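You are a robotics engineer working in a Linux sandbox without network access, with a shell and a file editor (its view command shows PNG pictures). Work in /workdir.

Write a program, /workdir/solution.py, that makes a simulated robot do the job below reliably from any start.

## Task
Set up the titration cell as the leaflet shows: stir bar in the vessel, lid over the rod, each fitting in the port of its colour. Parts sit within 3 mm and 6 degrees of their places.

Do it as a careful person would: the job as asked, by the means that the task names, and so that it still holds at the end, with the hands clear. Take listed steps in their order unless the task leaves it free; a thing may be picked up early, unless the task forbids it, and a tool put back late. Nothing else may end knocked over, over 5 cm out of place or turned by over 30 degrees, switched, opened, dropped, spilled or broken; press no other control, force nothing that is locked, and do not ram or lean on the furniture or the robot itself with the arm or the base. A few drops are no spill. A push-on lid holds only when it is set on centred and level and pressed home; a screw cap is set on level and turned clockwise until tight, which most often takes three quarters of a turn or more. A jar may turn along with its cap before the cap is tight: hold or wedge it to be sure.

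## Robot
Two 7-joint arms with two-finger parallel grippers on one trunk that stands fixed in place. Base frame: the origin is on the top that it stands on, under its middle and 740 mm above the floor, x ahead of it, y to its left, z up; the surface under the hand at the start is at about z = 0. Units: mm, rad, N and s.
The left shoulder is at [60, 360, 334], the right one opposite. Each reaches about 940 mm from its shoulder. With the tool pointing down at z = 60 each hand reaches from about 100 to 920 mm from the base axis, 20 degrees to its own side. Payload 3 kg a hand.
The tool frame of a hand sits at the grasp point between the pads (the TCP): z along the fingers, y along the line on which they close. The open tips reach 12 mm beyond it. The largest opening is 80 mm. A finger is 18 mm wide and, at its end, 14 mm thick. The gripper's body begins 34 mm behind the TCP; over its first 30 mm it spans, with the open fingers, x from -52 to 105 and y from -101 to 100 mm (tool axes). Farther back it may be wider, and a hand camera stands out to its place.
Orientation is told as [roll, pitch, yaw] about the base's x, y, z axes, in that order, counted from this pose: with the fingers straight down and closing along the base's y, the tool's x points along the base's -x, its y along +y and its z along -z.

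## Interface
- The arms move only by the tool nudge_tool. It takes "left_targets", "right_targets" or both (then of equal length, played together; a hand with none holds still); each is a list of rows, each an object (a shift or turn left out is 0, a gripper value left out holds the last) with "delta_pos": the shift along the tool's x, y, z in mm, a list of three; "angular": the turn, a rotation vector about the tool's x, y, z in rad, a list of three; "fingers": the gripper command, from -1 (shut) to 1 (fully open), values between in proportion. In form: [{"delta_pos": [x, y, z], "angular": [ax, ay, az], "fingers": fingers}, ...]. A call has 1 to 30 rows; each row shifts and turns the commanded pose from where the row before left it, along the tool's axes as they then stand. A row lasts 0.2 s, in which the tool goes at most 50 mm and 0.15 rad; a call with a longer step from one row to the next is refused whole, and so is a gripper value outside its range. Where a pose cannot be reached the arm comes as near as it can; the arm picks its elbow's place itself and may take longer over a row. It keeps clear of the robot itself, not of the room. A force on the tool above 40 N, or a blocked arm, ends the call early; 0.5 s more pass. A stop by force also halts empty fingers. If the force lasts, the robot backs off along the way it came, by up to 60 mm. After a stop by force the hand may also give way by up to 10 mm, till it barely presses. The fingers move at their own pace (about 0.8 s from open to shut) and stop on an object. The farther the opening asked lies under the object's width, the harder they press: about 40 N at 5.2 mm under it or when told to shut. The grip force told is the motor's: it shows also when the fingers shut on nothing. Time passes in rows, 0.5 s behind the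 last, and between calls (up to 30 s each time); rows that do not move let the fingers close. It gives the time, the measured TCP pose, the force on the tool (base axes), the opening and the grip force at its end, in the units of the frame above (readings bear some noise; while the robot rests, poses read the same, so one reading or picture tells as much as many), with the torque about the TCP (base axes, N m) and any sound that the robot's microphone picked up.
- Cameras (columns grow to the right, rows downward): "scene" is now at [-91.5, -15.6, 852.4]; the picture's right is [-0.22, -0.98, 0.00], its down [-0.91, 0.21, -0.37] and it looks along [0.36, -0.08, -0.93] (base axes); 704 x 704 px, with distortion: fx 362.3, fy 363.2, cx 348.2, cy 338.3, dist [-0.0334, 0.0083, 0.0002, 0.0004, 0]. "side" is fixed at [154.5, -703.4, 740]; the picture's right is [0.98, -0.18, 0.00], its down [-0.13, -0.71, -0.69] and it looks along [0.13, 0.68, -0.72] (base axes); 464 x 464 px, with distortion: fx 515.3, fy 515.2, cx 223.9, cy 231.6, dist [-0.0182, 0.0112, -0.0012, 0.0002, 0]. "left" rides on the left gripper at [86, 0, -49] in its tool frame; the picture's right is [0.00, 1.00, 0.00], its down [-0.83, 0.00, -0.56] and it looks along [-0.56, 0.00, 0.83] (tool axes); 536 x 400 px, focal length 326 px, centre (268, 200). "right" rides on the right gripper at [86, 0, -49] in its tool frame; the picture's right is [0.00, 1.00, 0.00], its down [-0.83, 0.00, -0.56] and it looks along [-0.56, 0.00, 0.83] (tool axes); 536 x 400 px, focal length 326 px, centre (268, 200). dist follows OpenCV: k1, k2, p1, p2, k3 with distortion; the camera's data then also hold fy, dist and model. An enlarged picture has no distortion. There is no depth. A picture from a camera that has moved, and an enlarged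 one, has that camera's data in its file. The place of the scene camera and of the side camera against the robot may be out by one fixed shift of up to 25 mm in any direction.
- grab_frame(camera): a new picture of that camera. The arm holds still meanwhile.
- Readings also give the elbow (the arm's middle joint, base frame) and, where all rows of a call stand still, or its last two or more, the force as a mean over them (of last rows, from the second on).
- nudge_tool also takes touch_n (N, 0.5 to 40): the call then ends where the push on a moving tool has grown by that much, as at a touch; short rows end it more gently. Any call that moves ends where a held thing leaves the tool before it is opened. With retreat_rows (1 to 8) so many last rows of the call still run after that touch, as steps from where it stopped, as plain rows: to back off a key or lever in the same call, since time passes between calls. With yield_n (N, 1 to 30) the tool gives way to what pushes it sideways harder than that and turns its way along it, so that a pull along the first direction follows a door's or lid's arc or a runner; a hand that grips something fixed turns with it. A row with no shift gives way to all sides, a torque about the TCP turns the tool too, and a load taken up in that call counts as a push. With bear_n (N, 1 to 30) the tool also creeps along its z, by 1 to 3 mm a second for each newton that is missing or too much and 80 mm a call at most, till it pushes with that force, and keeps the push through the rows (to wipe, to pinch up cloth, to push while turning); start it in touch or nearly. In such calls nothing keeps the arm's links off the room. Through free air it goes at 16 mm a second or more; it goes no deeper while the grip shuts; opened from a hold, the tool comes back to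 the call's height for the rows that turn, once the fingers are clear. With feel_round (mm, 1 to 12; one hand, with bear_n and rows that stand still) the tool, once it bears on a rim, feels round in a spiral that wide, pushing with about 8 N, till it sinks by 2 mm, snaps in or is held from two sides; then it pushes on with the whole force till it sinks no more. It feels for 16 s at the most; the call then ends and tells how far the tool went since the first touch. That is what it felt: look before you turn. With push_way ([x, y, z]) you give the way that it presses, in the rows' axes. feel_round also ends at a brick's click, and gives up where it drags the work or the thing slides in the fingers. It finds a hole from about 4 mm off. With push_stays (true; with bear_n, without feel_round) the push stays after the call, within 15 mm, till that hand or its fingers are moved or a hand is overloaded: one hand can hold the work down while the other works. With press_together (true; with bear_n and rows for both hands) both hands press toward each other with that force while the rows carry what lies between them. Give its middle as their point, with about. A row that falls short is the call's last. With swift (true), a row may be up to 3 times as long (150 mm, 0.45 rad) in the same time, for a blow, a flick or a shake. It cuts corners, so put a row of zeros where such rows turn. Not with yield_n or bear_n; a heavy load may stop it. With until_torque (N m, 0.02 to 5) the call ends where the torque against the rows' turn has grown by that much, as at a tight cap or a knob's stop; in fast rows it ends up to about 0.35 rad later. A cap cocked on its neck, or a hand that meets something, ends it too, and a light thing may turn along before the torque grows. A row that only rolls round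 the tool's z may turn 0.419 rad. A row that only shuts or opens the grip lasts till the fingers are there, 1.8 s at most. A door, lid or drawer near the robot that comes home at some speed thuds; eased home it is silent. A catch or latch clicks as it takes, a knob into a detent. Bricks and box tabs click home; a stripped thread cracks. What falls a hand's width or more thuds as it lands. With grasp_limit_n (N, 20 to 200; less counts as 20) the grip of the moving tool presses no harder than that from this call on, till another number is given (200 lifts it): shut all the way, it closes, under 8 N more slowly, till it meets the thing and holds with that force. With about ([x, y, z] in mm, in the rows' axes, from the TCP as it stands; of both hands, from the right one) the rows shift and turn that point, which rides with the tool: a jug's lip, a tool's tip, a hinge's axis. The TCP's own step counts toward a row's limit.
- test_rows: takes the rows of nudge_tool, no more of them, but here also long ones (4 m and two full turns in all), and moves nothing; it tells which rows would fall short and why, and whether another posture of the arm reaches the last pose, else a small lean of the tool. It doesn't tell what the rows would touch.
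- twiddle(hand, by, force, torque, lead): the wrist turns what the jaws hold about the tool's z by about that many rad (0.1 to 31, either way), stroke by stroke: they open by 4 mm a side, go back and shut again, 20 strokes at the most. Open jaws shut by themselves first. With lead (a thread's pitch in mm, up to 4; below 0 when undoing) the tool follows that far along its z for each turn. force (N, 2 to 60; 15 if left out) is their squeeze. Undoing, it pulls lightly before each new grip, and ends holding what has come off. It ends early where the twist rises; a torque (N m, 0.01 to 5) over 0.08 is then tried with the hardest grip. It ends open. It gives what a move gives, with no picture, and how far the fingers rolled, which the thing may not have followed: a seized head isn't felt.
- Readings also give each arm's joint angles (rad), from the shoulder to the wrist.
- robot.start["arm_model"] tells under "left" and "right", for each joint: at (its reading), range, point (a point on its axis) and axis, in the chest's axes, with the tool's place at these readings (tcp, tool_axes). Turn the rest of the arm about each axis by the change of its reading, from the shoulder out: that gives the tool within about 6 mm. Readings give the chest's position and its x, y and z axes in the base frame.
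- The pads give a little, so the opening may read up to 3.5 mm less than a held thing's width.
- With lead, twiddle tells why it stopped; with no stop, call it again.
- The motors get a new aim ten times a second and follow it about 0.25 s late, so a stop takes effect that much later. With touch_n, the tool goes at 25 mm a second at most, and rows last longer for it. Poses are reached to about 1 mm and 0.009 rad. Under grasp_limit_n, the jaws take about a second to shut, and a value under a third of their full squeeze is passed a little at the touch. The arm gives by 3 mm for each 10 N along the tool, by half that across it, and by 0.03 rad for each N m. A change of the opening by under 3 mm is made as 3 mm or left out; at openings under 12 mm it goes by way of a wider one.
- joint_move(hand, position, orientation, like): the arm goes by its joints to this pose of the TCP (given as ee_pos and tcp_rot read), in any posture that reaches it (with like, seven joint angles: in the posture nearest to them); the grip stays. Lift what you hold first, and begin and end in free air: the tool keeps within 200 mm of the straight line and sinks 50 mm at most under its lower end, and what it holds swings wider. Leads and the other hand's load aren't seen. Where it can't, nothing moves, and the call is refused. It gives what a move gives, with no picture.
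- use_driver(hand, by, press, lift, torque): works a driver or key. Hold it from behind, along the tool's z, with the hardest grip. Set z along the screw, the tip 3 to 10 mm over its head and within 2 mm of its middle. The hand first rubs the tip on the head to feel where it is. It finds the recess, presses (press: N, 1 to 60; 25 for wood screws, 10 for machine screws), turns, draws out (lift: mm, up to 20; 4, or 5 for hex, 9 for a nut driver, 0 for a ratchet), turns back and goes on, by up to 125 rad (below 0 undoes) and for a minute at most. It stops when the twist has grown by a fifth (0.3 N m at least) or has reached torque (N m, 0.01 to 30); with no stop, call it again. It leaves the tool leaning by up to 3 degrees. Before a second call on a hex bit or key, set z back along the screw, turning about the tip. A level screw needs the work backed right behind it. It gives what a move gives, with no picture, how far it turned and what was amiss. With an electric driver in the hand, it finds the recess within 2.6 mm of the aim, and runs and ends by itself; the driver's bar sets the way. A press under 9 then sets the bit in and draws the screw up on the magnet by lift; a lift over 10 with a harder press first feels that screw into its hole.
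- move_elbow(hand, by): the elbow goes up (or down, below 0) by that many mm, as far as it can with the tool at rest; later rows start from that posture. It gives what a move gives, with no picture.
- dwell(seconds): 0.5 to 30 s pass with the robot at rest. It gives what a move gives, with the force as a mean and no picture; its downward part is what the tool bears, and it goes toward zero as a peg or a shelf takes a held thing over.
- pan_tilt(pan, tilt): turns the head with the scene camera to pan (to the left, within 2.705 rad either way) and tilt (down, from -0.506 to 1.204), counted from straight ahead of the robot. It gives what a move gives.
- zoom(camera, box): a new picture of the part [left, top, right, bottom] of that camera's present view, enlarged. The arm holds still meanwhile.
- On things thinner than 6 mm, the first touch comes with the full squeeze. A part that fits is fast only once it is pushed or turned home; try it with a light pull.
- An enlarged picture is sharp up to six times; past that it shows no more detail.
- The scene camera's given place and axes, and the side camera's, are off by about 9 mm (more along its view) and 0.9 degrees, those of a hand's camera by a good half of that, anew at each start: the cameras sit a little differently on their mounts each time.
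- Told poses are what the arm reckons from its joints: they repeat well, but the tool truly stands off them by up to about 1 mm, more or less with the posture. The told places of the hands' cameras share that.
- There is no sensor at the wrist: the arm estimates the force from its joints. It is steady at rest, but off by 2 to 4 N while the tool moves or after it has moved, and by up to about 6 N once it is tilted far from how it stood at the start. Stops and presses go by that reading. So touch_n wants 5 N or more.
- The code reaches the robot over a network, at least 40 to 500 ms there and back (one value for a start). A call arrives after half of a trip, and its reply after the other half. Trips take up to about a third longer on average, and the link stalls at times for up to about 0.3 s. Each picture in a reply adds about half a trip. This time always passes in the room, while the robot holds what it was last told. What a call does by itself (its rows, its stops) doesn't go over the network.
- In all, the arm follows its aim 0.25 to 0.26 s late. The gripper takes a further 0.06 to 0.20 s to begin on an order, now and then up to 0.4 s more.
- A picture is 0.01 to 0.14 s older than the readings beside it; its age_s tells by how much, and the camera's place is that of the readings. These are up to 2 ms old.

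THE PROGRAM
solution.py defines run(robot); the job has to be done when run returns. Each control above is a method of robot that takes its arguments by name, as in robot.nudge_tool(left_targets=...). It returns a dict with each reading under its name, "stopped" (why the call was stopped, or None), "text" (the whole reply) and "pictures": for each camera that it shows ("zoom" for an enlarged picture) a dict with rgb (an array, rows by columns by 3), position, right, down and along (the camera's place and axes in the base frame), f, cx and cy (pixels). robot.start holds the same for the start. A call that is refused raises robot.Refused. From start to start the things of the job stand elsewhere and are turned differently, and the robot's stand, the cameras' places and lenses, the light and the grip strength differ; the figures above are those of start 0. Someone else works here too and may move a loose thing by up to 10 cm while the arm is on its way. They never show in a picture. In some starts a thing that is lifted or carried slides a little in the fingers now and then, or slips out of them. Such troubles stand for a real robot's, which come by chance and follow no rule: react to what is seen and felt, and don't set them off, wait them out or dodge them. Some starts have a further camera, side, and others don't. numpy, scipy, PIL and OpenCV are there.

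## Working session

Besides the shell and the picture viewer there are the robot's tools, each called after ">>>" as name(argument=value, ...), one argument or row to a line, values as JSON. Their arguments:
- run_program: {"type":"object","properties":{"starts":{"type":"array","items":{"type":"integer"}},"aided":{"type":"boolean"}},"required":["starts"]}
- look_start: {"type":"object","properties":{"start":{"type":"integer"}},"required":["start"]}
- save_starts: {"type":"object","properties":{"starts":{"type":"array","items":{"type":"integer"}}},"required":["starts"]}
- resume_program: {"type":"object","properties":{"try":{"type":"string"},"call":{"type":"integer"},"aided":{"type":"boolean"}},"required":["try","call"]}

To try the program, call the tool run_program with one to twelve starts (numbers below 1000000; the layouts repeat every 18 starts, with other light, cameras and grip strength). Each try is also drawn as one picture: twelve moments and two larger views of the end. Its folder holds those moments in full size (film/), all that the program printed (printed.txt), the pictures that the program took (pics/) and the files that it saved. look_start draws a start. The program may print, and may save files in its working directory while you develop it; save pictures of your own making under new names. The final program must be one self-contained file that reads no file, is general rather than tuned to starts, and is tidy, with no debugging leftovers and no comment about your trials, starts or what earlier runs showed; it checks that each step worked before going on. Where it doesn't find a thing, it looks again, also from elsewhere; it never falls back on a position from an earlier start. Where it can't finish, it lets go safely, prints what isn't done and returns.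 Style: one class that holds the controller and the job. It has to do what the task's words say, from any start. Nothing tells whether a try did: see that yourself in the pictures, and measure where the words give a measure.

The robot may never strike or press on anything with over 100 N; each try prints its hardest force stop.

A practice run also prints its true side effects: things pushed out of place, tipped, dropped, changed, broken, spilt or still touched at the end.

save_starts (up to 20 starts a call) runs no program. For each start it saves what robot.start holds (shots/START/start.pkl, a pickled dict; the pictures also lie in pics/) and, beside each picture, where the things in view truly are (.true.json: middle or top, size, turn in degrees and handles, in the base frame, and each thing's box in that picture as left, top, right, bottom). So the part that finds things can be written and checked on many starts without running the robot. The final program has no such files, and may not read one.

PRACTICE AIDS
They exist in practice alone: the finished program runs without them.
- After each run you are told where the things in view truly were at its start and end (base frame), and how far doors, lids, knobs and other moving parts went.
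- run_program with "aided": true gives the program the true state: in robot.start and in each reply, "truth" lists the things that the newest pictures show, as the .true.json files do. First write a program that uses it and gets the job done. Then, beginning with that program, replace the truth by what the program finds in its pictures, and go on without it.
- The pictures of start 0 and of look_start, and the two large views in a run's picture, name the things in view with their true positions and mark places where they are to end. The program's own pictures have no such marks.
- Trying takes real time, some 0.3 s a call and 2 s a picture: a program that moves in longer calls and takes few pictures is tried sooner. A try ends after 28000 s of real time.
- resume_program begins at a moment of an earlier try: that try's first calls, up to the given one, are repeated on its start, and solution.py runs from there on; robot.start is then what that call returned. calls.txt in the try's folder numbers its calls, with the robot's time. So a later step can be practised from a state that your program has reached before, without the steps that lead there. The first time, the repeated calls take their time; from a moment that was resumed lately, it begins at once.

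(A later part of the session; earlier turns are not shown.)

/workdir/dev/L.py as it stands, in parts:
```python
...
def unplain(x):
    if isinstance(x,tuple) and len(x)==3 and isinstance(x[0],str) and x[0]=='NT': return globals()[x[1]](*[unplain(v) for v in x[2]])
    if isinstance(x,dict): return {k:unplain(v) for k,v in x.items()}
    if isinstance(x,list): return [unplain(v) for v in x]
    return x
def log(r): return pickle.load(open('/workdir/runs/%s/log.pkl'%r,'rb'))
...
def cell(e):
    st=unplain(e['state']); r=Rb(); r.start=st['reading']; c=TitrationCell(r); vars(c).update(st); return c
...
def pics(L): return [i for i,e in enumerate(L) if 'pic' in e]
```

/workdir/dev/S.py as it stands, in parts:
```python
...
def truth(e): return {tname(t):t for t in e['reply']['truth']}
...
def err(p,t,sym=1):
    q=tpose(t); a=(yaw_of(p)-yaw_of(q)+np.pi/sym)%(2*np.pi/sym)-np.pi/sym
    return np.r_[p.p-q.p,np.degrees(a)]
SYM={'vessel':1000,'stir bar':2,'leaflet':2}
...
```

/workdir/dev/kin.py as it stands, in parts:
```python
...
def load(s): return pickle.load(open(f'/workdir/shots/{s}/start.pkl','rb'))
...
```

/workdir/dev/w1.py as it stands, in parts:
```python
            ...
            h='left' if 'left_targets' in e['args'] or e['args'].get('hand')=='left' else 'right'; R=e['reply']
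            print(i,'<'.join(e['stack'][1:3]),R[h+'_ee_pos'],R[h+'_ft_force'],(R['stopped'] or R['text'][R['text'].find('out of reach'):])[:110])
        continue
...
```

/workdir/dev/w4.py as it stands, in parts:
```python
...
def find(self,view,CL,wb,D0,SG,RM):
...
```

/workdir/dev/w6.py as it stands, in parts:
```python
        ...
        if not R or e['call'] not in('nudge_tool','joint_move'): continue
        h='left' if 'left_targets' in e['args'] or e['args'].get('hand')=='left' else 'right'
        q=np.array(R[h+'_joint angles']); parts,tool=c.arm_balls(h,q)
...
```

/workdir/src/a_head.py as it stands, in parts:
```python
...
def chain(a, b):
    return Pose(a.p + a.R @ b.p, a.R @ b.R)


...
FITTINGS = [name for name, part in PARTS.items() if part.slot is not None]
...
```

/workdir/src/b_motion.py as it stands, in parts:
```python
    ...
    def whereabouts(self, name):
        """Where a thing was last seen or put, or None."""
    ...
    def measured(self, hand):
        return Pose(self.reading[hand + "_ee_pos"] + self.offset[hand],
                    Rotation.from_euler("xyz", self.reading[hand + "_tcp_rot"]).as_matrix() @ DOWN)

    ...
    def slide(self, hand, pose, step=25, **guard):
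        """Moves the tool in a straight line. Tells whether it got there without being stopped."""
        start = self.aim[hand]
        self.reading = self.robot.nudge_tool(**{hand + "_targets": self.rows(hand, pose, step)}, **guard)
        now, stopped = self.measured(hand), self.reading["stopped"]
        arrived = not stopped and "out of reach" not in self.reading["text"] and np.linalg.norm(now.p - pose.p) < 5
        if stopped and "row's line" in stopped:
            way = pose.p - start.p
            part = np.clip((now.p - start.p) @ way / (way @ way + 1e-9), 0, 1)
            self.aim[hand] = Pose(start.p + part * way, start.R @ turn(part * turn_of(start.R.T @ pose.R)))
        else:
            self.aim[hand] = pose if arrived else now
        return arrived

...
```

>>> run_program(
  starts=[54,55,56,57,58,59,60,61,62,63,64,65],
  aided=true,
)

```text
start 54: the program ran to its end; ended at 669 s after 360 calls; force stops 0; side effects: none; picture: runs/020_start54/film.png
truly, at the start (base frame, mm): cell stand middle [249.0, -35.0, 70.0], turned -105.0 degrees; titration vessel middle [397.0, 10.0, 43.0], turned 157.0 degrees; long stir bar middle [457.0, 176.0, 5.0], turned -99.0 degrees; cell lid middle [146.0, 184.0, 19.0], turned -161.0 degrees; electrode sleeve middle [214.0, -216.0, 98.0], turned -69.0 degrees; glass electrode middle [270.0, -366.0, 79.0], turned -69.0 degrees; dosing tip middle [242.0, -291.0, 81.0], turned -69.0 degrees; temperature probe middle [256.0, -328.0, 83.0], turned -69.0 degrees; drying tube middle [285.0, -403.0, 117.0], turned -69.0 degrees; port stopper middle [228.0, -253.0, 107.0], turned -69.0 degrees; leaflet middle [580.0, -74.0, 133.0], turned -87.0 degrees; keeper disc middle [418.0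, -525.0, 12.0], turned -90.0 degrees; leaflet middle [622.0, -690.0, 133.0], turned -90.0 degrees; slotted carrier middle [273.0, -525.0, 18.0], turned -90.0 degrees; fitting holder middle [249.0, -310.0, 49.0], turned -69.0 degrees; basket foot middle [278.0, -690.0, 74.0], turned -90.0 degrees
truly, at the end (base frame, mm): cell stand middle [249.0, -35.0, 70.0], turned -105.0 degrees; titration vessel middle [237.0, -32.0, 67.0], turned 161.0 degrees; long stir bar middle [237.0, -31.0, 33.0], turned -107.0 degrees; cell lid middle [252.0, -36.0, 121.0], turned -104.0 degrees; electrode sleeve middle [261.0, -39.0, 121.0], turned 46.0 degrees; glass electrode middle [261.0, -39.0, 114.0], turned -1.0 degrees; dosing tip middle [251.0, -11.0, 105.0], turned 37.0 degrees; temperature probe middle [239.0, -57.0, 107.0], turned 164.0 degrees; drying tube middle [221.0, -13.0, 140.0], turned -135.0 degrees; port stopper middle [214.0, -41.0, 131.0], turned 155.0 degrees
calib stand True [-1.43  0.3 ]
search vessel t 144.0
vessel: the vessel is not where it was
bar 11.4 0 true 11.0 -1
bar 1.4 -1 true 1.2 -1
lid: the lid does not go down into its place
lid: the right arm cannot set the lid down
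lid: the right arm cannot set the lid down
slid lid [-1.4  1.   1.5] [ 0. 13.  2.] t 334.7
lid: the place for the lid is not where it was
lid: the lid does not go down into its place
lid: the right arm cannot set the lid down
lid: the lid slipped out of the fingers
lid: the lid is not where it was
The cell is set up.
t 668.5 calls 360 pics 101 cpu 111

start 55: the program ran to its end; ended at 644 s after 351 calls; force stops 0; side effects: none; picture: runs/020_start55/film.png
truly, at the start (base frame, mm): cell stand middle [402.0, 312.0, 70.0], turned -121.0 degrees; titration vessel middle [202.0, 300.0, 43.0], turned 165.0 degrees; long stir bar middle [508.0, 554.0, 5.0], turned 59.0 degrees; cell lid middle [281.0, 499.0, 19.0], turned 119.0 degrees; electrode sleeve middle [198.0, 148.0, 98.0], turned -104.0 degrees; glass electrode middle [159.0, -8.0, 79.0], turned -104.0 degrees; dosing tip middle [178.0, 70.0, 81.0], turned -104.0 degrees; temperature probe middle [168.0, 31.0, 83.0], turned -104.0 degrees; drying tube middle [149.0, -46.0, 117.0], turned -104.0 degrees; port stopper middle [188.0, 109.0, 107.0], turned -104.0 degrees; leaflet middle [613.0, 223.0, 133.0], turned -88.0 degrees; keeper disc middle [418.0, -225.0, 12.0], turned -90.0 degrees; fitting holder middle [173.0, 51.0, 49.0], turned -104.0 degrees
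truly, at the end (base frame, mm): cell stand middle [334.0, 256.0, 70.0], turned -119.0 degrees; titration vessel middle [324.0, 263.0, 67.0], turned -144.0 degrees; long stir bar middle [325.0, 262.0, 33.0], turned 62.0 degrees; cell lid middle [337.0, 256.0, 121.0], turned -121.0 degrees; electrode sleeve middle [346.0, 252.0, 121.0], turned -36.0 degrees; glass electrode middle [346.0, 252.0, 114.0], turned 102.0 degrees; dosing tip middle [343.0, 281.0, 105.0], turned -170.0 degrees; temperature probe middle [319.0, 240.0, 107.0], turned -47.0 degrees; drying tube middle [314.0, 287.0, 140.0], turned -151.0 degrees; port stopper middle [299.0, 262.0, 131.0], turned -170.0 degrees
search stand t 85.6
calib stand False [0. 0.]
calib holder True [-1.64 -1.39]
vessel: the fingers cannot come down beside the vessel
search stand t 183.9
vessel: the place for the vessel is not where it was
vessel: the vessel does not go down into its place
vessel: the vessel does not go down into its place
bar 1.3 1 true 0.9 -1
REFUSED joint_move it found no way there; nothing moved
The cell is set up.
t 643.9 calls 351 pics 102 cpu 123

start 56: the program ran to its end; ended at 441 s after 244 calls; force stops 0; side effects: none; picture: runs/020_start56/film.png
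truly, at the start (base frame, mm): cell stand middle [336.0, 75.0, 70.0], turned -73.0 degrees; titration vessel middle [371.0, -78.0, 43.0], turned 58.0 degrees; long stir bar middle [394.0, 236.0, 5.0], turned 91.0 degrees; cell lid middle [172.0, 237.0, 19.0], turned 21.0 degrees; electrode sleeve middle [246.0, -73.0, 98.0], turned -110.0 degrees; glass electrode middle [191.0, -224.0, 79.0], turned -110.0 degrees; dosing tip middle [219.0, -149.0, 81.0], turned -110.0 degrees; temperature probe middle [205.0, -186.0, 83.0], turned -110.0 degrees; drying tube middle [178.0, -262.0, 117.0], turned -110.0 degrees; port stopper middle [232.0, -111.0, 107.0], turned -110.0 degrees; leaflet middle [599.0, -128.0, 133.0], turned -91.0 degrees; fitting holder middle [212.0, -168.0, 49.0], turned -110.0 degrees; keeper disc middle [418.0, -525.0, 12.0], turned -90.0 degrees
truly, at the end (base frame, mm): cell stand middle [336.0, 75.0, 70.0], turned -73.0 degrees; titration vessel middle [324.0, 70.0, 67.0], turned 152.0 degrees; long stir bar middle [324.0, 71.0, 33.0], turned 108.0 degrees; cell lid middle [339.0, 76.0, 121.0], turned -73.0 degrees; electrode sleeve middle [348.0, 79.0, 121.0], turned -177.0 degrees; glass electrode middle [348.0, 79.0, 115.0], turned 2.0 degrees; dosing tip middle [325.0, 96.0, 105.0], turned -177.0 degrees; temperature probe middle [339.0, 51.0, 107.0], turned 32.0 degrees; drying tube middle [301.0, 79.0, 140.0], turned -87.0 degrees; port stopper middle [310.0, 52.0, 131.0], turned -148.0 degrees
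calib stand True [-0.66  0.25]
bar 0.9 0 true 1.0 1
The cell is set up.
t 441.3 calls 244 pics 76 cpu 81

start 57: the program ran to its end; ended at 522 s after 319 calls; force stops 0; side effects: none; picture: runs/020_start57/film.png
truly, at the start (base frame, mm): cell stand middle [400.0, -61.0, 70.0], turned -156.0 degrees; titration vessel middle [416.0, 239.0, 43.0], turned 66.0 degrees; long stir bar middle [195.0, 210.0, 5.0], turned 20.0 degrees; cell lid middle [190.0, 405.0, 19.0], turned 175.0 degrees; electrode sleeve middle [170.0, 42.0, 98.0], turned -87.0 degrees; glass electrode middle [178.0, -117.0, 79.0], turned -87.0 degrees; dosing tip middle [174.0, -37.0, 81.0], turned -87.0 degrees; temperature probe middle [176.0, -77.0, 83.0], turned -87.0 degrees; drying tube middle [181.0, -157.0, 117.0], turned -87.0 degrees; port stopper middle [172.0, 2.0, 107.0], turned -87.0 degrees; leaflet middle [618.0, 78.0, 133.0], turned -92.0 degrees; keeper disc middle [418.0, -425.0, 12.0], turned -90.0 degrees; leaflet middle [621.0, -590.0, 133.0], turned -90.0 degrees
truly, at the end (base frame, mm): cell stand middle [400.0, -61.0, 70.0], turned -156.0 degrees; titration vessel middle [396.0, -50.0, 67.0], turned 59.0 degrees; long stir bar middle [397.0, -51.0, 33.0], turned -157.0 degrees; cell lid middle [402.0, -64.0, 121.0], turned -156.0 degrees; electrode sleeve middle [407.0, -73.0, 121.0], turned -49.0 degrees; glass electrode middle [407.0, -73.0, 114.0], turned -37.0 degrees; dosing tip middle [421.0, -47.0, 105.0], turned 22.0 degrees; temperature probe middle [378.0, -67.0, 107.0], turned -96.0 degrees; drying tube middle [401.0, -25.0, 140.0], turned -7.0 degrees; port stopper middle [374.0, -37.0, 131.0], turned 142.0 degrees
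calib stand True [-0.56  2.33]
bar 5.6 -1 true 6.5 0
bar 2.3 -1 true 2.6 0
bar 1.6 -1 true 2.7 0
REFUSED joint_move it found no way there; nothing moved
The cell is set up.
t 522.0 calls 319 pics 86 cpu 93

start 58: the program ran to its end; ended at 863 s after 520 calls; force stops 0; side effects: none; picture: runs/020_start58/film.png
truly, at the start (base frame, mm): cell stand middle [408.0, 224.0, 70.0], turned 58.0 degrees; titration vessel middle [166.0, 515.0, 43.0], turned 152.0 degrees; cell lid middle [324.0, 493.0, 19.0], turned -138.0 degrees; electrode sleeve middle [236.0, 327.0, 98.0], turned -91.0 degrees; glass electrode middle [232.0, 167.0, 79.0], turned -91.0 degrees; dosing tip middle [234.0, 247.0, 81.0], turned -91.0 degrees; temperature probe middle [233.0, 207.0, 83.0], turned -91.0 degrees; drying tube middle [232.0, 127.0, 117.0], turned -91.0 degrees; port stopper middle [235.0, 287.0, 107.0], turned -91.0 degrees; leaflet middle [619.0, 394.0, 133.0], turned -91.0 degrees; keeper disc middle [418.0, -125.0, 12.0], turned -90.0 degrees
truly, at the end (base frame, mm): cell stand middle [408.0, 224.0, 70.0], turned 58.0 degrees; titration vessel middle [419.0, 218.0, 67.0], turned 51.0 degrees; long stir bar middle [426.0, 229.0, 33.0], turned -124.0 degrees; cell lid middle [405.0, 226.0, 121.0], turned 58.0 degrees; electrode sleeve middle [397.0, 231.0, 121.0], turned -78.0 degrees; glass electrode middle [397.0, 231.0, 114.0], turned -77.0 degrees; dosing tip middle [399.0, 202.0, 105.0], turned -60.0 degrees; temperature probe middle [424.0, 242.0, 107.0], turned -31.0 degrees; drying tube middle [427.0, 195.0, 140.0], turned -151.0 degrees; port stopper middle [443.0, 219.0, 131.0], turned 117.0 degrees
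calib stand True [ 0.55 -0.53]
bar 13.9 2 true 12.9 0
bar 13.7 2 true 12.9 0
bar 13.8 -2 true 13.3 -4
bar 13.8 -2 true 13.3 -4
bar 13.9 1 true 13.5 -2
bar 13.5 1 true 13.5 -2
bar 13.7 -1 true 12.9 -2
bar 13.9 1 true 13.5 -1
bar 13.7 1 true 13.5 -1
bar 13.5 1 true 13.5 -2
bar 14.0 -1 true 12.9 -2
bar 13.8 1 true 13.5 -1
bar 14.0 1 true 13.8 -1
bar 13.9 1 true 13.5 -1
bar 14.0 -1 true 13.8 -3
bar 14.5 -1 true 13.8 -3
bar 14.0 -1 true 13.8 -2
The stir bar lies in the vessel, but not in its middle.
lid: the lid is not where it was
lid: the lid is not where it was
The cell is set up.
t 863.0 calls 520 pics 117 cpu 113

start 59: the program ran to its end; ended at 494 s after 316 calls; force stops 0; side effects: none; picture: runs/020_start59/film.png
truly, at the start (base frame, mm): cell stand middle [409.0, -1.0, 70.0], turned 48.0 degrees; titration vessel middle [381.0, 205.0, 43.0], turned 90.0 degrees; long stir bar middle [306.0, 193.0, 5.0], turned 22.0 degrees; cell lid middle [182.0, 179.0, 19.0], turned -117.0 degrees; electrode sleeve middle [172.0, -52.0, 98.0], turned -98.0 degrees; glass electrode middle [151.0, -210.0, 79.0], turned -98.0 degrees; dosing tip middle [161.0, -131.0, 81.0], turned -98.0 degrees; temperature probe middle [156.0, -171.0, 83.0], turned -98.0 degrees; drying tube middle [145.0, -250.0, 117.0], turned -98.0 degrees; port stopper middle [167.0, -91.0, 107.0], turned -98.0 degrees; leaflet middle [622.0, -50.0, 133.0], turned -90.0 degrees; keeper disc middle [418.0, -525.0, 12.0], turned -90.0 degrees; leaflet middle [622.0, -690.0, 133.0], turned -90.0 degrees
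truly, at the end (base frame, mm): cell stand middle [409.0, -1.0, 70.0], turned 48.0 degrees; titration vessel middle [418.0, -9.0, 67.0], turned -130.0 degrees; long stir bar middle [417.0, -9.0, 33.0], turned -134.0 degrees; cell lid middle [408.0, 1.0, 121.0], turned 49.0 degrees; electrode sleeve middle [399.0, 7.0, 121.0], turned -71.0 degrees; glass electrode middle [399.0, 7.0, 114.0], turned 125.0 degrees; dosing tip middle [397.0, -22.0, 105.0], turned -135.0 degrees; temperature probe middle [429.0, 14.0, 107.0], turned -30.0 degrees; drying tube middle [424.0, -33.0, 140.0], turned -146.0 degrees; port stopper middle [443.0, -11.0, 131.0], turned -11.0 degrees
calib stand True [-1.35  1.49]
vessel: the vessel does not go down into its place
stir bar: the stir bar slipped out of the fingers
bar 12.2 -9 true 10.7 -10
bar 3.0 -9 true 3.1 -10
bar 1.3 0 true 0.5 -1
The cell is set up.
t 493.5 calls 316 pics 90 cpu 89

start 60: the program ran to its end; ended at 512 s after 314 calls; force stops 0; side effects: none; picture: runs/020_start60/film.png
truly, at the start (base frame, mm): cell stand middle [315.0, 126.0, 70.0], turned -126.0 degrees; titration vessel middle [459.0, 354.0, 43.0], turned 89.0 degrees; long stir bar middle [162.0, 136.0, 5.0], turned 172.0 degrees; cell lid middle [265.0, 440.0, 19.0], turned -164.0 degrees; electrode sleeve middle [256.0, -7.0, 98.0], turned -88.0 degrees; glass electrode middle [261.0, -167.0, 79.0], turned -88.0 degrees; dosing tip middle [259.0, -87.0, 81.0], turned -88.0 degrees; temperature probe middle [260.0, -127.0, 83.0], turned -88.0 degrees; drying tube middle [263.0, -207.0, 117.0], turned -88.0 degrees; port stopper middle [257.0, -47.0, 107.0], turned -88.0 degrees; leaflet middle [582.0, -35.0, 133.0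], turned -95.0 degrees; keeper disc middle [418.0, -425.0, 12.0], turned -90.0 degrees; leaflet middle [622.0, -590.0, 133.0], turned -90.0 degrees
truly, at the end (base frame, mm): cell stand middle [315.0, 126.0, 70.0], turned -126.0 degrees; titration vessel middle [305.0, 133.0, 67.0], turned 84.0 degrees; long stir bar middle [306.0, 133.0, 33.0], turned 53.0 degrees; cell lid middle [317.0, 124.0, 121.0], turned -126.0 degrees; electrode sleeve middle [325.0, 117.0, 121.0], turned -34.0 degrees; glass electrode middle [324.0, 117.0, 114.0], turned 158.0 degrees; dosing tip middle [325.0, 147.0, 105.0], turned 42.0 degrees; temperature probe middle [296.0, 108.0, 107.0], turned 113.0 degrees; drying tube middle [297.0, 156.0, 140.0], turned -157.0 degrees; port stopper middle [280.0, 132.0, 131.0], turned 161.0 degrees
calib stand True [-1.73 -0.54]
bar 2.3 1 true 1.3 0
bar 0.9 1 true 0.4 0
REFUSED joint_move it found no way there; nothing moved
The cell is set up.
t 512.1 calls 314 pics 84 cpu 93

start 61: the program ran to its end; ended at 684 s after 411 calls; force stops 0; side effects: none; picture: runs/020_start61/film.png
truly, at the start (base frame, mm): cell stand middle [308.0, 72.0, 70.0], turned -6.0 degrees; titration vessel middle [29.0, 112.0, 43.0], turned -49.0 degrees; long stir bar middle [463.0, 237.0, 5.0], turned -81.0 degrees; cell lid middle [310.0, 272.0, 19.0], turned 44.0 degrees; electrode sleeve middle [302.0, -100.0, 98.0], turned -67.0 degrees; glass electrode middle [364.0, -247.0, 79.0], turned -67.0 degrees; dosing tip middle [333.0, -174.0, 81.0], turned -67.0 degrees; temperature probe middle [348.0, -211.0, 83.0], turned -67.0 degrees; drying tube middle [379.0, -284.0, 117.0], turned -67.0 degrees; port stopper middle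 [317.0, -137.0, 107.0], turned -67.0 degrees; leaflet middle [565.0, -38.0, 133.0], turned -92.0 degrees; fitting holder middle [340.0, -192.0, 49.0], turned -67.0 degrees; keeper disc middle [368.0, -475.0, 12.0], turned -90.0 degrees
truly, at the end (base frame, mm): cell stand middle [224.0, 52.0, 70.0], turned -7.0 degrees; titration vessel middle [224.0, 39.0, 67.0], turned -54.0 degrees; long stir bar middle [225.0, 40.0, 33.0], turned -7.0 degrees; cell lid middle [226.0, 55.0, 121.0], turned -5.0 degrees; electrode sleeve middle [303.0, -98.0, 98.0], turned -67.0 degrees; glass electrode middle [364.0, -247.0, 79.0], turned -68.0 degrees; dosing tip middle [333.0, -173.0, 81.0], turned -68.0 degrees; temperature probe middle [348.0, -210.0, 83.0], turned -52.0 degrees; drying tube middle [379.0, -284.0, 117.0], turned -68.0 degrees; port stopper middle [318.0, -136.0, 107.0], turned -68.0 degrees
search stand t 93.0
calib stand False [0. 0.]
calib holder True [-1.97 -1.47]
vessel: the place for the vessel is not where it was
bar 8.6 -32 true 8.9 -30
bar 2.8 -18 true 3.9 -18
bar 2.0 -10 true 2.6 -10
bar 1.6 -10 true 2.6 -9
bar 1.7 -7 true 3.0 -6
bar 1.6 -2 true 2.6 -1
sleeve: the sleeve does not go down into its place
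sleeve: the sleeve does not go down into its place
sleeve: the sleeve does not go down into its place
sleeve: the sleeve does not go down into its place
sleeve: the sleeve does not go down into its place
sleeve: the sleeve does not go down into its place
sleeve: the sleeve does not go down into its place
sleeve: the sleeve does not go down into its place
sleeve: the sleeve does not go down into its place
sleeve: the sleeve does not go down into its place
sleeve: the sleeve does not go down into its place
sleeve: the sleeve does not go down into its place
giving up on the sleeve
Not in place: sleeve, stopper, temperature probe, dosing tip, drying tube, electrode
t 684.4 calls 411 pics 99 cpu 89

start 62: the program ran to its end; ended at 559 s after 295 calls; force stops 1, the hardest at 40 N; side effects: none; picture: runs/020_start62/film.png
truly, at the start (base frame, mm): cell stand middle [380.0, 46.0, 70.0], turned -98.0 degrees; titration vessel middle [150.0, 65.0, 43.0], turned 38.0 degrees; long stir bar middle [194.0, 282.0, 5.0], turned 6.0 degrees; cell lid middle [343.0, 212.0, 19.0], turned 140.0 degrees; electrode sleeve middle [233.0, -62.0, 98.0], turned -120.0 degrees; glass electrode middle [154.0, -202.0, 79.0], turned -120.0 degrees; dosing tip middle [193.0, -132.0, 81.0], turned -120.0 degrees; temperature probe middle [174.0, -167.0, 83.0], turned -120.0 degrees; drying tube middle [134.0, -236.0, 117.0], turned -120.0 degrees; port stopper middle [213.0, -97.0, 107.0], turned -120.0 degrees; leaflet middle [593.0, 116.0, 133.0], turned -84.0 degrees; keeper disc middle [418.0, -425.0, 12.0], turned -90.0 degrees; leaflet middle [622.0, -590.0, 133.0], turned -90.0 degrees; slotted carrier middle [273.0, -425.0, 18.0], turned -90.0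 degrees; fitting holder middle [184.0, -149.0, 49.0], turned -120.0 degrees
truly, at the end (base frame, mm): cell stand middle [380.0, 46.0, 70.0], turned -98.0 degrees; titration vessel middle [368.0, 47.0, 67.0], turned 24.0 degrees; long stir bar middle [366.0, 46.0, 33.0], turned 83.0 degrees; cell lid middle [427.0, -168.0, 19.0], turned 119.0 degrees; electrode sleeve middle [233.0, -62.0, 98.0], turned -120.0 degrees; glass electrode middle [154.0, -202.0, 79.0], turned -120.0 degrees; dosing tip middle [193.0, -132.0, 81.0], turned -120.0 degrees; temperature probe middle [174.0, -167.0, 83.0], turned -120.0 degrees; drying tube middle [134.0, -236.0, 117.0], turned -120.0 degrees; port stopper middle [213.0, -97.0, 107.0], turned -120.0 degrees
calib stand True [-1.28  0.41]
REFUSED joint_move it found no way there; nothing moved
stir bar: the stir bar is not where it was
stir bar: the stir bar is not where it was
bar 2.0 2 true 2.4 0
lid: the lid does not go down into its place
lid: the right arm cannot set the lid down
lid: the right arm cannot set the lid down
slid lid [-2.9 -1.2 -0.8] [0. 9. 3.] t 355.1
lid: the lid does not go down into its place
lid: the right arm cannot set the lid down
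lid: the right arm cannot set the lid down
slid lid [ 0.  -1.8  0.8] [ 1. 19.  4.] t 417.1
lid: the place for the lid is not where it was
lid: the lid does not go down into its place
lid: the right arm cannot set the lid down
slid lid [ 0.7 -0.2 -0.2] [-0.  7. -1.] t 452.2
lid: the lid slipped out of the fingers
lid: the lid does not go down into its place
lid: the right arm cannot set the lid down
giving up on the lid
slid lid [-2.6 -0.8 -0.6] [-0. 11. -0.] t 526.6
Not in place: lid, sleeve, stopper, temperature probe, dosing tip, drying tube, electrode
t 558.6 calls 295 pics 79 cpu 157

start 63: the program ran to its end; ended at 499 s after 278 calls; force stops 0; side effects: none; picture: runs/020_start63/film.png
truly, at the start (base frame, mm): cell stand middle [394.0, 381.0, 70.0], turned 45.0 degrees; titration vessel middle [421.0, 671.0, 43.0], turned 171.0 degrees; long stir bar middle [242.0, 639.0, 5.0], turned -123.0 degrees; cell lid middle [186.0, 504.0, 19.0], turned 122.0 degrees; electrode sleeve middle [211.0, 238.0, 98.0], turned -118.0 degrees; glass electrode middle [137.0, 96.0, 79.0], turned -118.0 degrees; dosing tip middle [174.0, 167.0, 81.0], turned -118.0 degrees; temperature probe middle [156.0, 131.0, 83.0], turned -118.0 degrees; drying tube middle [118.0, 60.0, 117.0], turned -118.0 degrees; port stopper middle [193.0, 202.0, 107.0], turned -118.0 degrees; leaflet middle [622.0, 350.0, 133.0], turned -90.0 degrees; leaflet middle [622.0, -290.0, 133.0], turned -90.0 degrees
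truly, at the end (base frame, mm): cell stand middle [394.0, 381.0, 70.0], turned 45.0 degrees; titration vessel middle [403.0, 373.0, 67.0], turned -129.0 degrees; long stir bar middle [403.0, 373.0, 33.0], turned -136.0 degrees; cell lid middle [393.0, 383.0, 121.0], turned 45.0 degrees; electrode sleeve middle [386.0, 390.0, 121.0], turned 134.0 degrees; glass electrode middle [386.0, 390.0, 114.0], turned -121.0 degrees; dosing tip middle [381.0, 361.0, 105.0], turned 32.0 degrees; temperature probe middle [415.0, 395.0, 107.0], turned -75.0 degrees; drying tube middle [407.0, 348.0, 140.0], turned -151.0 degrees; port stopper middle [428.0, 368.0, 131.0], turned -132.0 degrees
calib stand True [-1.01  0.67]
bar 0.9 1 true 0.9 -1
REFUSED joint_move it found no way there; nothing moved
The cell is set up.
t 499.0 calls 278 pics 76 cpu 95

start 64: the program ran to its end; ended at 595 s after 339 calls; force stops 0; side effects: none; picture: runs/020_start64/film.png
truly, at the start (base frame, mm): cell stand middle [224.0, 149.0, 70.0], turned 151.0 degrees; titration vessel middle [441.0, 148.0, 43.0], turned 111.0 degrees; long stir bar middle [371.0, 424.0, 5.0], turned 172.0 degrees; cell lid middle [205.0, 343.0, 19.0], turned -46.0 degrees; electrode sleeve middle [131.0, -46.0, 98.0], turned -57.0 degrees; glass electrode middle [218.0, -180.0, 79.0], turned -57.0 degrees; dosing tip middle [175.0, -113.0, 81.0], turned -57.0 degrees; temperature probe middle [196.0, -147.0, 83.0], turned -57.0 degrees; drying tube middle [240.0, -214.0, 117.0], turned -57.0 degrees; port stopper middle [153.0, -80.0, 107.0], turned -57.0 degrees; leaflet middle [620.0, 94.0, 133.0], turned -90.0 degrees
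truly, at the end (base frame, mm): cell stand middle [224.0, 149.0, 70.0], turned 151.0 degrees; titration vessel middle [231.0, 160.0, 67.0], turned -38.0 degrees; long stir bar middle [232.0, 161.0, 33.0], turned 151.0 degrees; cell lid middle [224.0, 147.0, 121.0], turned 150.0 degrees; electrode sleeve middle [133.0, -45.0, 98.0], turned -58.0 degrees; glass electrode middle [218.0, -180.0, 79.0], turned -57.0 degrees; dosing tip middle [175.0, -113.0, 81.0], turned -57.0 degrees; temperature probe middle [197.0, -147.0, 83.0], turned -57.0 degrees; drying tube middle [240.0, -214.0, 117.0], turned -58.0 degrees; port stopper middle [154.0, -79.0, 107.0], turned -58.0 degrees
calib stand False [0. 0.]
calib holder True [-1.82 -0.9 ]
bar 1.8 0 true 2.2 0
lid: the fingers cannot come down beside the lid
sleeve: the sleeve does not go down into its place
sleeve: the sleeve does not go down into its place
sleeve: the sleeve does not go down into its place
sleeve: the sleeve does not go down into its place
sleeve: the sleeve does not go down into its place
sleeve: the sleeve does not go down into its place
sleeve: the sleeve does not go down into its place
sleeve: the sleeve does not go down into its place
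sleeve: the sleeve does not go down into its place
sleeve: the sleeve does not go down into its place
sleeve: the sleeve does not go down into its place
sleeve: the sleeve does not go down into its place
giving up on the sleeve
Not in place: sleeve, stopper, temperature probe, dosing tip, drying tube, electrode
t 594.5 calls 339 pics 96 cpu 90

start 65: the program ran to its end; ended at 500 s after 245 calls; force stops 0; side effects: none; picture: runs/020_start65/film.png
truly, at the start (base frame, mm): cell stand middle [247.0, 62.0, 70.0], turned -78.0 degrees; titration vessel middle [404.0, 79.0, 43.0], turned -171.0 degrees; long stir bar middle [430.0, 201.0, 5.0], turned -114.0 degrees; cell lid middle [388.0, 365.0, 19.0], turned 168.0 degrees; electrode sleeve middle [291.0, -74.0, 98.0], turned -60.0 degrees; glass electrode middle [372.0, -212.0, 79.0], turned -60.0 degrees; dosing tip middle [331.0, -143.0, 81.0], turned -60.0 degrees; temperature probe middle [352.0, -177.0, 83.0], turned -60.0 degrees; drying tube middle [392.0, -246.0, 117.0], turned -60.0 degrees; port stopper middle [311.0, -108.0, 107.0], turned -60.0 degrees; leaflet middle [606.0, 3.0, 133.0], turned -86.0 degrees; fitting holder middle [342.0, -160.0, 49.0], turned -60.0 degrees; keeper disc middle [418.0, -425.0, 12.0], turned -90.0 degrees
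truly, at the end (base frame, mm): cell stand middle [247.0, 62.0, 70.0], turned -78.0 degrees; titration vessel middle [235.0, 58.0, 67.0], turned -161.0 degrees; long stir bar middle [235.0, 58.0, 33.0], turned -78.0 degrees; cell lid middle [251.0, 61.0, 121.0], turned -76.0 degrees; electrode sleeve middle [261.0, 63.0, 121.0], turned 163.0 degrees; glass electrode middle [261.0, 63.0, 114.0], turned -30.0 degrees; dosing tip middle [238.0, 82.0, 105.0], turned 55.0 degrees; temperature probe middle [249.0, 36.0, 107.0], turned -1.0 degrees; drying tube middle [213.0, 67.0, 140.0], turned 73.0 degrees; port stopper middle [220.0, 38.0, 131.0], turned 27.0 degrees
calib stand True [ 2.04 -0.8 ]
bar 0.4 0 true 0.5 -1
The cell is set up.
t 499.7 calls 245 pics 76 cpu 81
```

```bash
cd /workdir/dev; cat > y1.py <<'EOF'
from S import *
# believed vs true poses at each picture, in stand frame
r=sys.argv[1]; L=log(r); a,b=int(sys.argv[2]),int(sys.argv[3]); names=sys.argv[4].split(',')
for i,e in list(enumerate(L))[a:b]:
    R=e.get('reply',{})
    if 'state' not in e:
        if R.get('stopped') or 'out of reach' in R.get('text',''):
            h='left' if 'left_targets' in e['args'] or e['args'].get('hand')=='left' else 'right'
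            print(i,'   STOP','<'.join(e['stack'][1:3]),R[h+'_ee_pos'],R[h+'_ft_force'],(R['stopped'] or R['text'][R['text'].find('out of reach'):])[:40])
        continue
    if e['call']=='zoom': continue
    c=cell(e); h=e['args']['camera']; T=truth(e); out=[]
    for n in names:
        ld=c.load[h]; p=chain(c.measured(h),ld.pose) if ld and ld.name==n else c.whereabouts(n)
        if p and n in T: out.append('%s %s t%d'%(n[:5],err(p,T[n],SYM.get(n,1000 if n in FITTINGS else 1)).round(1),T[n]['tilt']))
    tool=c.measured(h)
    print(i,h[0],'<'.join(e['stack'][1:3]),'%.0f'%e['t'],'lean %.0f'%np.degrees(np.arccos(min(1,-tool.R[2,2]))),*out)
EOF
python3 - <<'EOF'
import sys; sys.path.insert(0,'/workdir/dev')
from S import *
for r in ('020_start61','020_start64','020_start62','020_start54','020_start55'):
    L=log(r); last=None; out=[]
    for i in pics(L):
        c=unplain(L[i]['state']); k=(len(c['done']),[l.name for l in c['load'].values() if l])
        if k!=last: out.append('%d:%d%s'%(i,k[0],''.join(x[:4] for x in k[1])))
        last=k
    print(r,*out)
EOF
```

```text
020_start61 3:0 89:0vess 102:0 108:1 115:1stir 126:1 130:2 142:2temp 235:2 249:2lid 258:2 262:3 269:3slee 306:3 317:3slee 407:3
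020_start64 2:0 54:0vess 66:0 72:1 79:1stir 88:1 102:1stir 111:1 114:2 135:2lid 147:2 151:3 158:3slee 195:3 205:3slee 241:3 252:3slee 288:3 299:3slee 335:3
020_start62 2:0 64:0vess 73:0 83:1 90:1stir 108:1 128:1stir 137:1 148:1stir 157:1 160:2 174:2lid 196:2 208:2lid 244:2 266:2lid 290:2
020_start54 2:0 66:0vess 75:0 81:1 88:1stir 97:1 100:2 112:2temp 137:2 151:2lid 181:2 204:2lid 213:2 220:3 227:3slee 237:3 242:4 249:4stop 260:4 265:5 272:5temp 283:5 290:6 297:6dosi 308:6 314:7 321:7dryi 332:7 337:8 344:8elec 355:8
020_start55 3:0 81:0vess 109:0 120:0vess 140:0 146:1 153:1stir 164:1 178:1stir 188:1 192:2 205:2lid 222:2 229:3 236:3slee 245:3 249:4 256:4stop 266:4 269:5 276:5temp 286:5 290:6 297:6dosi 307:6 311:7 318:7dryi 327:7 330:8 337:8elec 347:8
```

```bash
cd /workdir/dev; python3 y1.py 020_start61 245 292 stand,lid,sleeve; echo; python3 y1.py 020_start64 130 185 stand,lid,sleeve; echo;  python3 y1.py 020_start62 165 200 stand,lid; echo; python3 y1.py 020_start54 145 222 stand,lid
```

```text
249 r take<install 430 lean 0 stand [ 0.8 -0.9  0.   0.1] t0 lid [-0.3 -0.1  0.3 -0.5] t0 sleev [-1.2 -0.2  0.  -0.1] t0
251 r close_in<put 433 lean 0 stand [ 0.8 -0.9  0.   0.1] t0 lid [-0.4 -0.7 -0.1 -0.8] t0 sleev [-1.2 -0.2  0.  -0.1] t0
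253 r close_in<put 435 lean 0 stand [-0.1 -1.1  0.  -0. ] t0 lid [-0.  -0.8  0.6 -0.8] t0 sleev [-1.2 -0.2  0.  -0.1] t0
255    STOP put<install [224.3, 40.1, 134.8] [-0.4, 0.5, 0.1] stopped in row 13 (right hand): the forc
258 r put<install 443 lean 0 stand [-0.1 -1.2  0.  -0.2] t0 lid [ 0.3 -1.7  0.  -0.2] t0 sleev [-1.2 -0.2  0.  -0.1] t0
262 r close_in<take 449 lean 0 stand [-0.1 -1.2  0.  -0.2] t0 lid [ 0.3 -1.7  0.  -0.2] t0 sleev [-1.2 -0.2  0.  -0.1] t0
264 r close_in<take 451 lean 0 stand [-0.1 -1.2  0.  -0.2] t0 lid [ 0.3 -1.7  0.  -0.2] t0 sleev [-0.9 -0.7  0.  -0.1] t0
269 r take<install 459 lean 0 stand [-0.1 -1.2  0.  -0.2] t0 lid [ 0.3 -1.7  0.  -0.2] t0 sleev [-1.8 -1.5  0.  -0.2] t2
271 r close_in<put 467 lean 0 stand [-0.1 -1.2  0.  -0.2] t0 lid [ 0.3 -1.7  0.  -0.2] t0 sleev [-1.2 -1.4  0.1 -0. ] t1
273 r close_in<put 469 lean 0 stand [-0.5 -0.6  0.  -0.3] t0 lid [-0.2 -1.1  0.  -0.3] t0 sleev [-1.7 -0.8  0.5 -0. ] t1
275    STOP put<install [227.1, 65.4, 144.8] [-0.1, 0.6, -1.3] stopped in row 5 (right hand): the force
276    STOP put<install [226.9, 65.2, 144.5] [1.6, -0.6, 0.3] stopped in row 3 (right hand): the force
277    STOP put<install [226.9, 65.1, 144.4] [0.1, 0.1, -0.4] stopped in row 3 (right hand): the force
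280 r close_in<put 482 lean 0 stand [-0.5 -0.7  0.  -0.6] t0 lid [-1.2 -1.2  0.  -0.6] t0 sleev [-1.6 -1.1  0.  -0.1] t2
282 r close_in<put 484 lean 0 stand [-0.4 -0.2  0.  -0.4] t0 lid [-1.1 -0.7  0.  -0.4] t0 sleev [-1.4 -1.6  0.5  0. ] t2
284    STOP put<install [227.3, 66.2, 145.7] [-1.1, 1.4, 1.1] stopped in row 6 (right hand): the force
285    STOP put<install [227.3, 66.2, 145.6] [-0.2, -0.3, 0.3] stopped in row 3 (right hand): the force
286    STOP put<install [227.3, 66.2, 145.6] [-0.2, 0.5, 2.2] stopped in row 3 (right hand): the force
289 r close_in<put 494 lean 0 stand [-0.4  0.   0.  -0.3] t0 lid [-1.1 -0.5  0.  -0.3] t0 sleev [-1.9 -1.3  0.4  0.1] t1
291 r close_in<put 496 lean 0 stand [ 0.2 -0.2  0.  -0.3] t0 lid [-0.5 -0.7  0.  -0.3] t0 sleev [-1.4 -1.5  0.3 -0.2] t1

130 r close_in<take 265 lean 29 stand [-0.   0.1  0.   0.1] t0 lid [-0.4  0.5  0.   0. ] t0 sleev [-0.6 -0.5  0.   0.1] t0
135 r take<install 274 lean 29 stand [-0.   0.1  0.   0.1] t0 lid [-1.9 -1.2 15.8  1.8] t17 sleev [-0.6 -0.5  0.   0.1] t0
138 r close_in<put 282 lean 28 stand [-0.   0.1  0.   0.1] t0 lid [-0.6 -0.6 16.   2.2] t17 sleev [-0.6 -0.5  0.   0.1] t0
140 r close_in<put 284 lean 28 stand [-0.6 -0.4  0.   0.1] t0 lid [-1.  -0.8 16.2  2.2] t17 sleev [-0.6 -0.5  0.   0.1] t0
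142    STOP put<install [227.8, 160.3, 153.9] [0.1, -0.9, 2.0] stopped in row 10 (right hand): the forc
143    STOP put<install [226.3, 158.7, 148.4] [-2.4, -1.2, -0.4] stopped in row 4 (right hand): the force
144    STOP put<install [226.8, 158.6, 141.7] [-0.6, -0.6, -1.2] stopped in row 4 (right hand): the force
147 r put<install 295 lean 28 stand [-0.9 -0.5  0.   0.1] t0 lid [-1.1 -0.7  0.   0.1] t0 sleev [-0.6 -0.5  0.   0.1] t0
151 r close_in<take 302 lean 0 stand [-0.9 -0.5  0.   0.1] t0 lid [-1.1 -0.7  0.   0.1] t0 sleev [-0.6 -0.5  0.   0.1] t0
153 r close_in<take 303 lean 0 stand [-0.9 -0.5  0.   0.1] t0 lid [-1.1 -0.7  0.   0.1] t0 sleev [-0.2 -0.4  0.  -0.1] t0
158 r take<install 312 lean 0 stand [-0.9 -0.5  0.   0.1] t0 lid [-1.1 -0.7  0.   0.1] t0 sleev [-1.2 -1.  -0.8  0.1] t0
160 r close_in<put 320 lean 0 stand [-0.9 -0.5  0.   0.1] t0 lid [-1.1 -0.7  0.   0.1] t0 sleev [-1.5 -1.9 -0.8 -0.2] t0
162 r close_in<put 322 lean 0 stand [-0.1 -0.3  0.  -0.4] t0 lid [-0.3 -0.5  0.  -0.4] t0 sleev [-1.1 -1.  -0.5 -0. ] t0
164    STOP put<install [219.6, 139.2, 144.3] [-0.4, 0.0, -0.9] stopped in row 6 (right hand): the force
165    STOP put<install [219.6, 139.2, 144.3] [0.2, -0.6, -1.0] stopped in row 3 (right hand): the force
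166    STOP put<install [219.5, 139.3, 144.0] [0.8, -0.1, -1.5] stopped in row 3 (right hand): the force
169 r close_in<put 336 lean 0 stand [ 0.2 -0.4  0.  -0.5] t0 lid [ 0.  -1.6  0.  -0.5] t0 sleev [-1.2 -1.4 -0.1  0. ] t1
171 r close_in<put 338 lean 0 stand [0.7 0.2 0.  0.1] t0 lid [ 0.4 -1.   0.   0.1] t0 sleev [-1.6 -1.6  0.4 -0.1] t1
173    STOP put<install [220.1, 139.3, 145.0] [0.0, 0.1, 0.0] stopped in row 6 (right hand): the force
174    STOP put<install [220.0, 139.3, 144.9] [0.2, -0.7, 0.8] stopped in row 3 (right hand): the force
175    STOP put<install [220.0, 139.3, 144.9] [0.3, -0.5, 0.1] stopped in row 2 (right hand): the force
178 r close_in<put 347 lean 0 stand [0.5 0.5 0.  0.5] t0 lid [ 0.5 -0.8  0.  -0.5] t0 sleev [-1.4 -1.6 -0.6  0.1] t1
180 r close_in<put 349 lean 0 stand [0.8 0.4 0.  0.5] t0 lid [ 0.8 -0.9  0.  -0.5] t0 sleev [-1.1 -0.6 -0.1  0. ] t1
182    STOP put<install [220.1, 139.2, 144.7] [0.1, -0.6, 0.0] stopped in row 6 (right hand): the force
183    STOP put<install [220.2, 139.3, 144.8] [0.8, 0.1, -0.5] stopped in row 3 (right hand): the force
184    STOP put<install [219.7, 139.1, 144.3] [1.1, -0.4, 0.1] stopped in row 3 (right hand): the force

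167 r close_in<take 313 lean 0 stand [-0.2 -0.5  0.   0.2] t0 lid [ 0.5 -0.5  0.  -0.7] t0
169 r close_in<take 315 lean 0 stand [-0.2 -0.5  0.   0.2] t0 lid [-0.1 -0.7  0.  -0.7] t0
174 r take<install 323 lean 0 stand [-0.2 -0.5  0.   0.2] t0 lid [-1.5  0.2  0.2  0.3] t0
178 r close_in<put 330 lean 0 stand [-0.2 -0.5  0.   0.2] t0 lid [-1.6  0.   0.3  0.8] t0
180 r close_in<put 331 lean 0 stand [ 0.3 -0.8  0.   0.5] t0 lid [-1.6  0.6 -0.1  0.3] t0
182    STOP put<install [367.7, 48.0, 156.2] [-3.0, 1.6, 0.9] stopped in row 8 (right hand): the force
183    STOP put<install [367.5, 48.2, 152.4] [-4.8, -0.1, 0.9] stopped in row 4 (right hand): the force
184    STOP put<install [366.0, 47.6, 149.8] [-5.6, -0.5, 2.5] stopped in row 3 (right hand): the force
189 r close_in<put 355 lean 0 stand [ 0.1 -0.6  0.   0.5] t0 lid [ 0.8  0.4  8.1 -0. ] t11
191 r close_in<put 358 lean 8 stand [ 0.1 -0.6  0.   0.5] t0 lid [ 1.4 -0.4  3.4 -2.2] t3
193    STOP put<set_aside [438.8, -160.1, 32.6] [-0.3, 1.1, 1.0] stopped in row 13 (right hand): the forc
196 r put<set_aside 366 lean 9 stand [ 0.1 -0.6  0.   0.5] t0 lid [ 1.   0.2  0.  -3. ] t0

146 r close_in<take 301 lean 14 stand [ 0.2  0.5  0.  -0.2] t0 lid [ 0.5 -1.2  0.   0.3] t0
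151 r take<install 311 lean 14 stand [ 0.2  0.5  0.  -0.2] t0 lid [-0.9 -0.9 -0.   0.1] t0
154 r close_in<put 315 lean 14 stand [ 0.2  0.5  0.  -0.2] t0 lid [-1.2 -0.2  0.4  0.5] t0
156 r close_in<put 317 lean 14 stand [ 0.4 -0.1  0.  -0.3] t0 lid [-0.9  0.   4.4  5. ] t2
158    STOP put<install [238.4, -31.8, 153.4] [-5.7, 2.4, 3.5] stopped in row 9 (right hand): the force
159    STOP put<install [238.6, -31.7, 153.1] [-3.0, 1.8, 3.4] stopped in row 2 (right hand): the force
160    STOP put<install [238.8, -31.7, 153.2] [-4.3, 0.7, 4.5] stopped in row 2 (right hand): the force
163 r close_in<put 335 lean 14 stand [0.1 0.1 0.  0.2] t0 lid [-2.5 -1.   9.5  1.8] t13
165 r close_in<put 338 lean 27 stand [0.1 0.1 0.  0.2] t0 lid [-1.9 -1.4  0.7  0.4] t1
167 r close_in<put 341 lean 27 stand [1.2 0.5 0.  0.4] t0 lid [-1.8 -1.2 -0.2  0.5] t1
169    STOP put<install [241.6, -31.2, 153.3] [-6.6, -0.6, 5.3] stopped in row 10 (right hand): the forc
170    STOP put<install [241.3, -31.1, 152.4] [-5.3, -1.6, 4.3] stopped in row 2 (right hand): the force
171    STOP put<install [241.5, -31.2, 152.5] [-5.5, -2.4, 3.8] stopped in row 2 (right hand): the force
174 r close_in<put 360 lean 27 stand [ 1.3 -0.3  0.   0.2] t0 lid [-1.9 -1.5  9.3  2. ] t15
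176 r close_in<put 362 lean 27 stand [ 1.3 -0.3  0.   0.2] t0 lid [-1.6 -2.4  9.6  1.9] t15
178    STOP put<set_aside [282.8, 125.0, 34.6] [-0.8, -1.1, -0.1] stopped in row 13 (right hand): the forc
181 r put<set_aside 372 lean 27 stand [ 1.3 -0.3  0.   0.2] t0 lid [-0.4 -0.7 -0.   5. ] t0
185 r close_in<take 380 lean 0 stand [ 1.3 -0.3  0.   0.2] t0 lid [-0.4 -0.7 -0.   5. ] t0
187 r close_in<take 382 lean 0 stand [ 1.3 -0.3  0.   0.2] t0 lid [ 0.3  0.1 -0.   0.7] t0
191    STOP withdraw<take [281.5, 120.5, 139.9] [-1.3, -1.1, 0.2] stopped in row 8 (right hand): the held 
194 r close_in<take 394 lean 0 stand [ 1.3 -0.3  0.   0.2] t0 lid [13.7 14.8 -0.  47.6] t0
197 r close_in<take 399 lean 0 stand [ 1.3 -0.3  0.   0.2] t0 lid [-0.2 -0.3  0.   0.2] t0
199 r close_in<take 402 lean 0 stand [ 1.3 -0.3  0.   0.2] t0 lid [-0.2 -0.4  0.   0.3] t0
204 r take<install 411 lean 0 stand [ 1.3 -0.3  0.   0.2] t0 lid [-1.2  0.7  0.2 -0.8] t0
206 r close_in<put 413 lean 0 stand [ 1.3 -0.3  0.   0.2] t0 lid [-1.2  0.1  0.2 -0.8] t0
208 r close_in<put 415 lean 0 stand [0.2 0.5 0.  0. ] t0 lid [-0.1  0.9  0.2 -0.8] t0
210    STOP put<install [237.8, -31.5, 135.2] [-0.9, -0.9, 2.4] stopped in row 13 (right hand): the forc
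213 r put<install 423 lean 0 stand [-0.3  0.4  0.   0.1] t0 lid [-0.8  0.   0.  -0.9] t0
220 l close_in<take 437 lean 0 stand [-0.3  0.4  0.   0.1] t0 lid [-0.8  0.   0.  -0.9] t0
```

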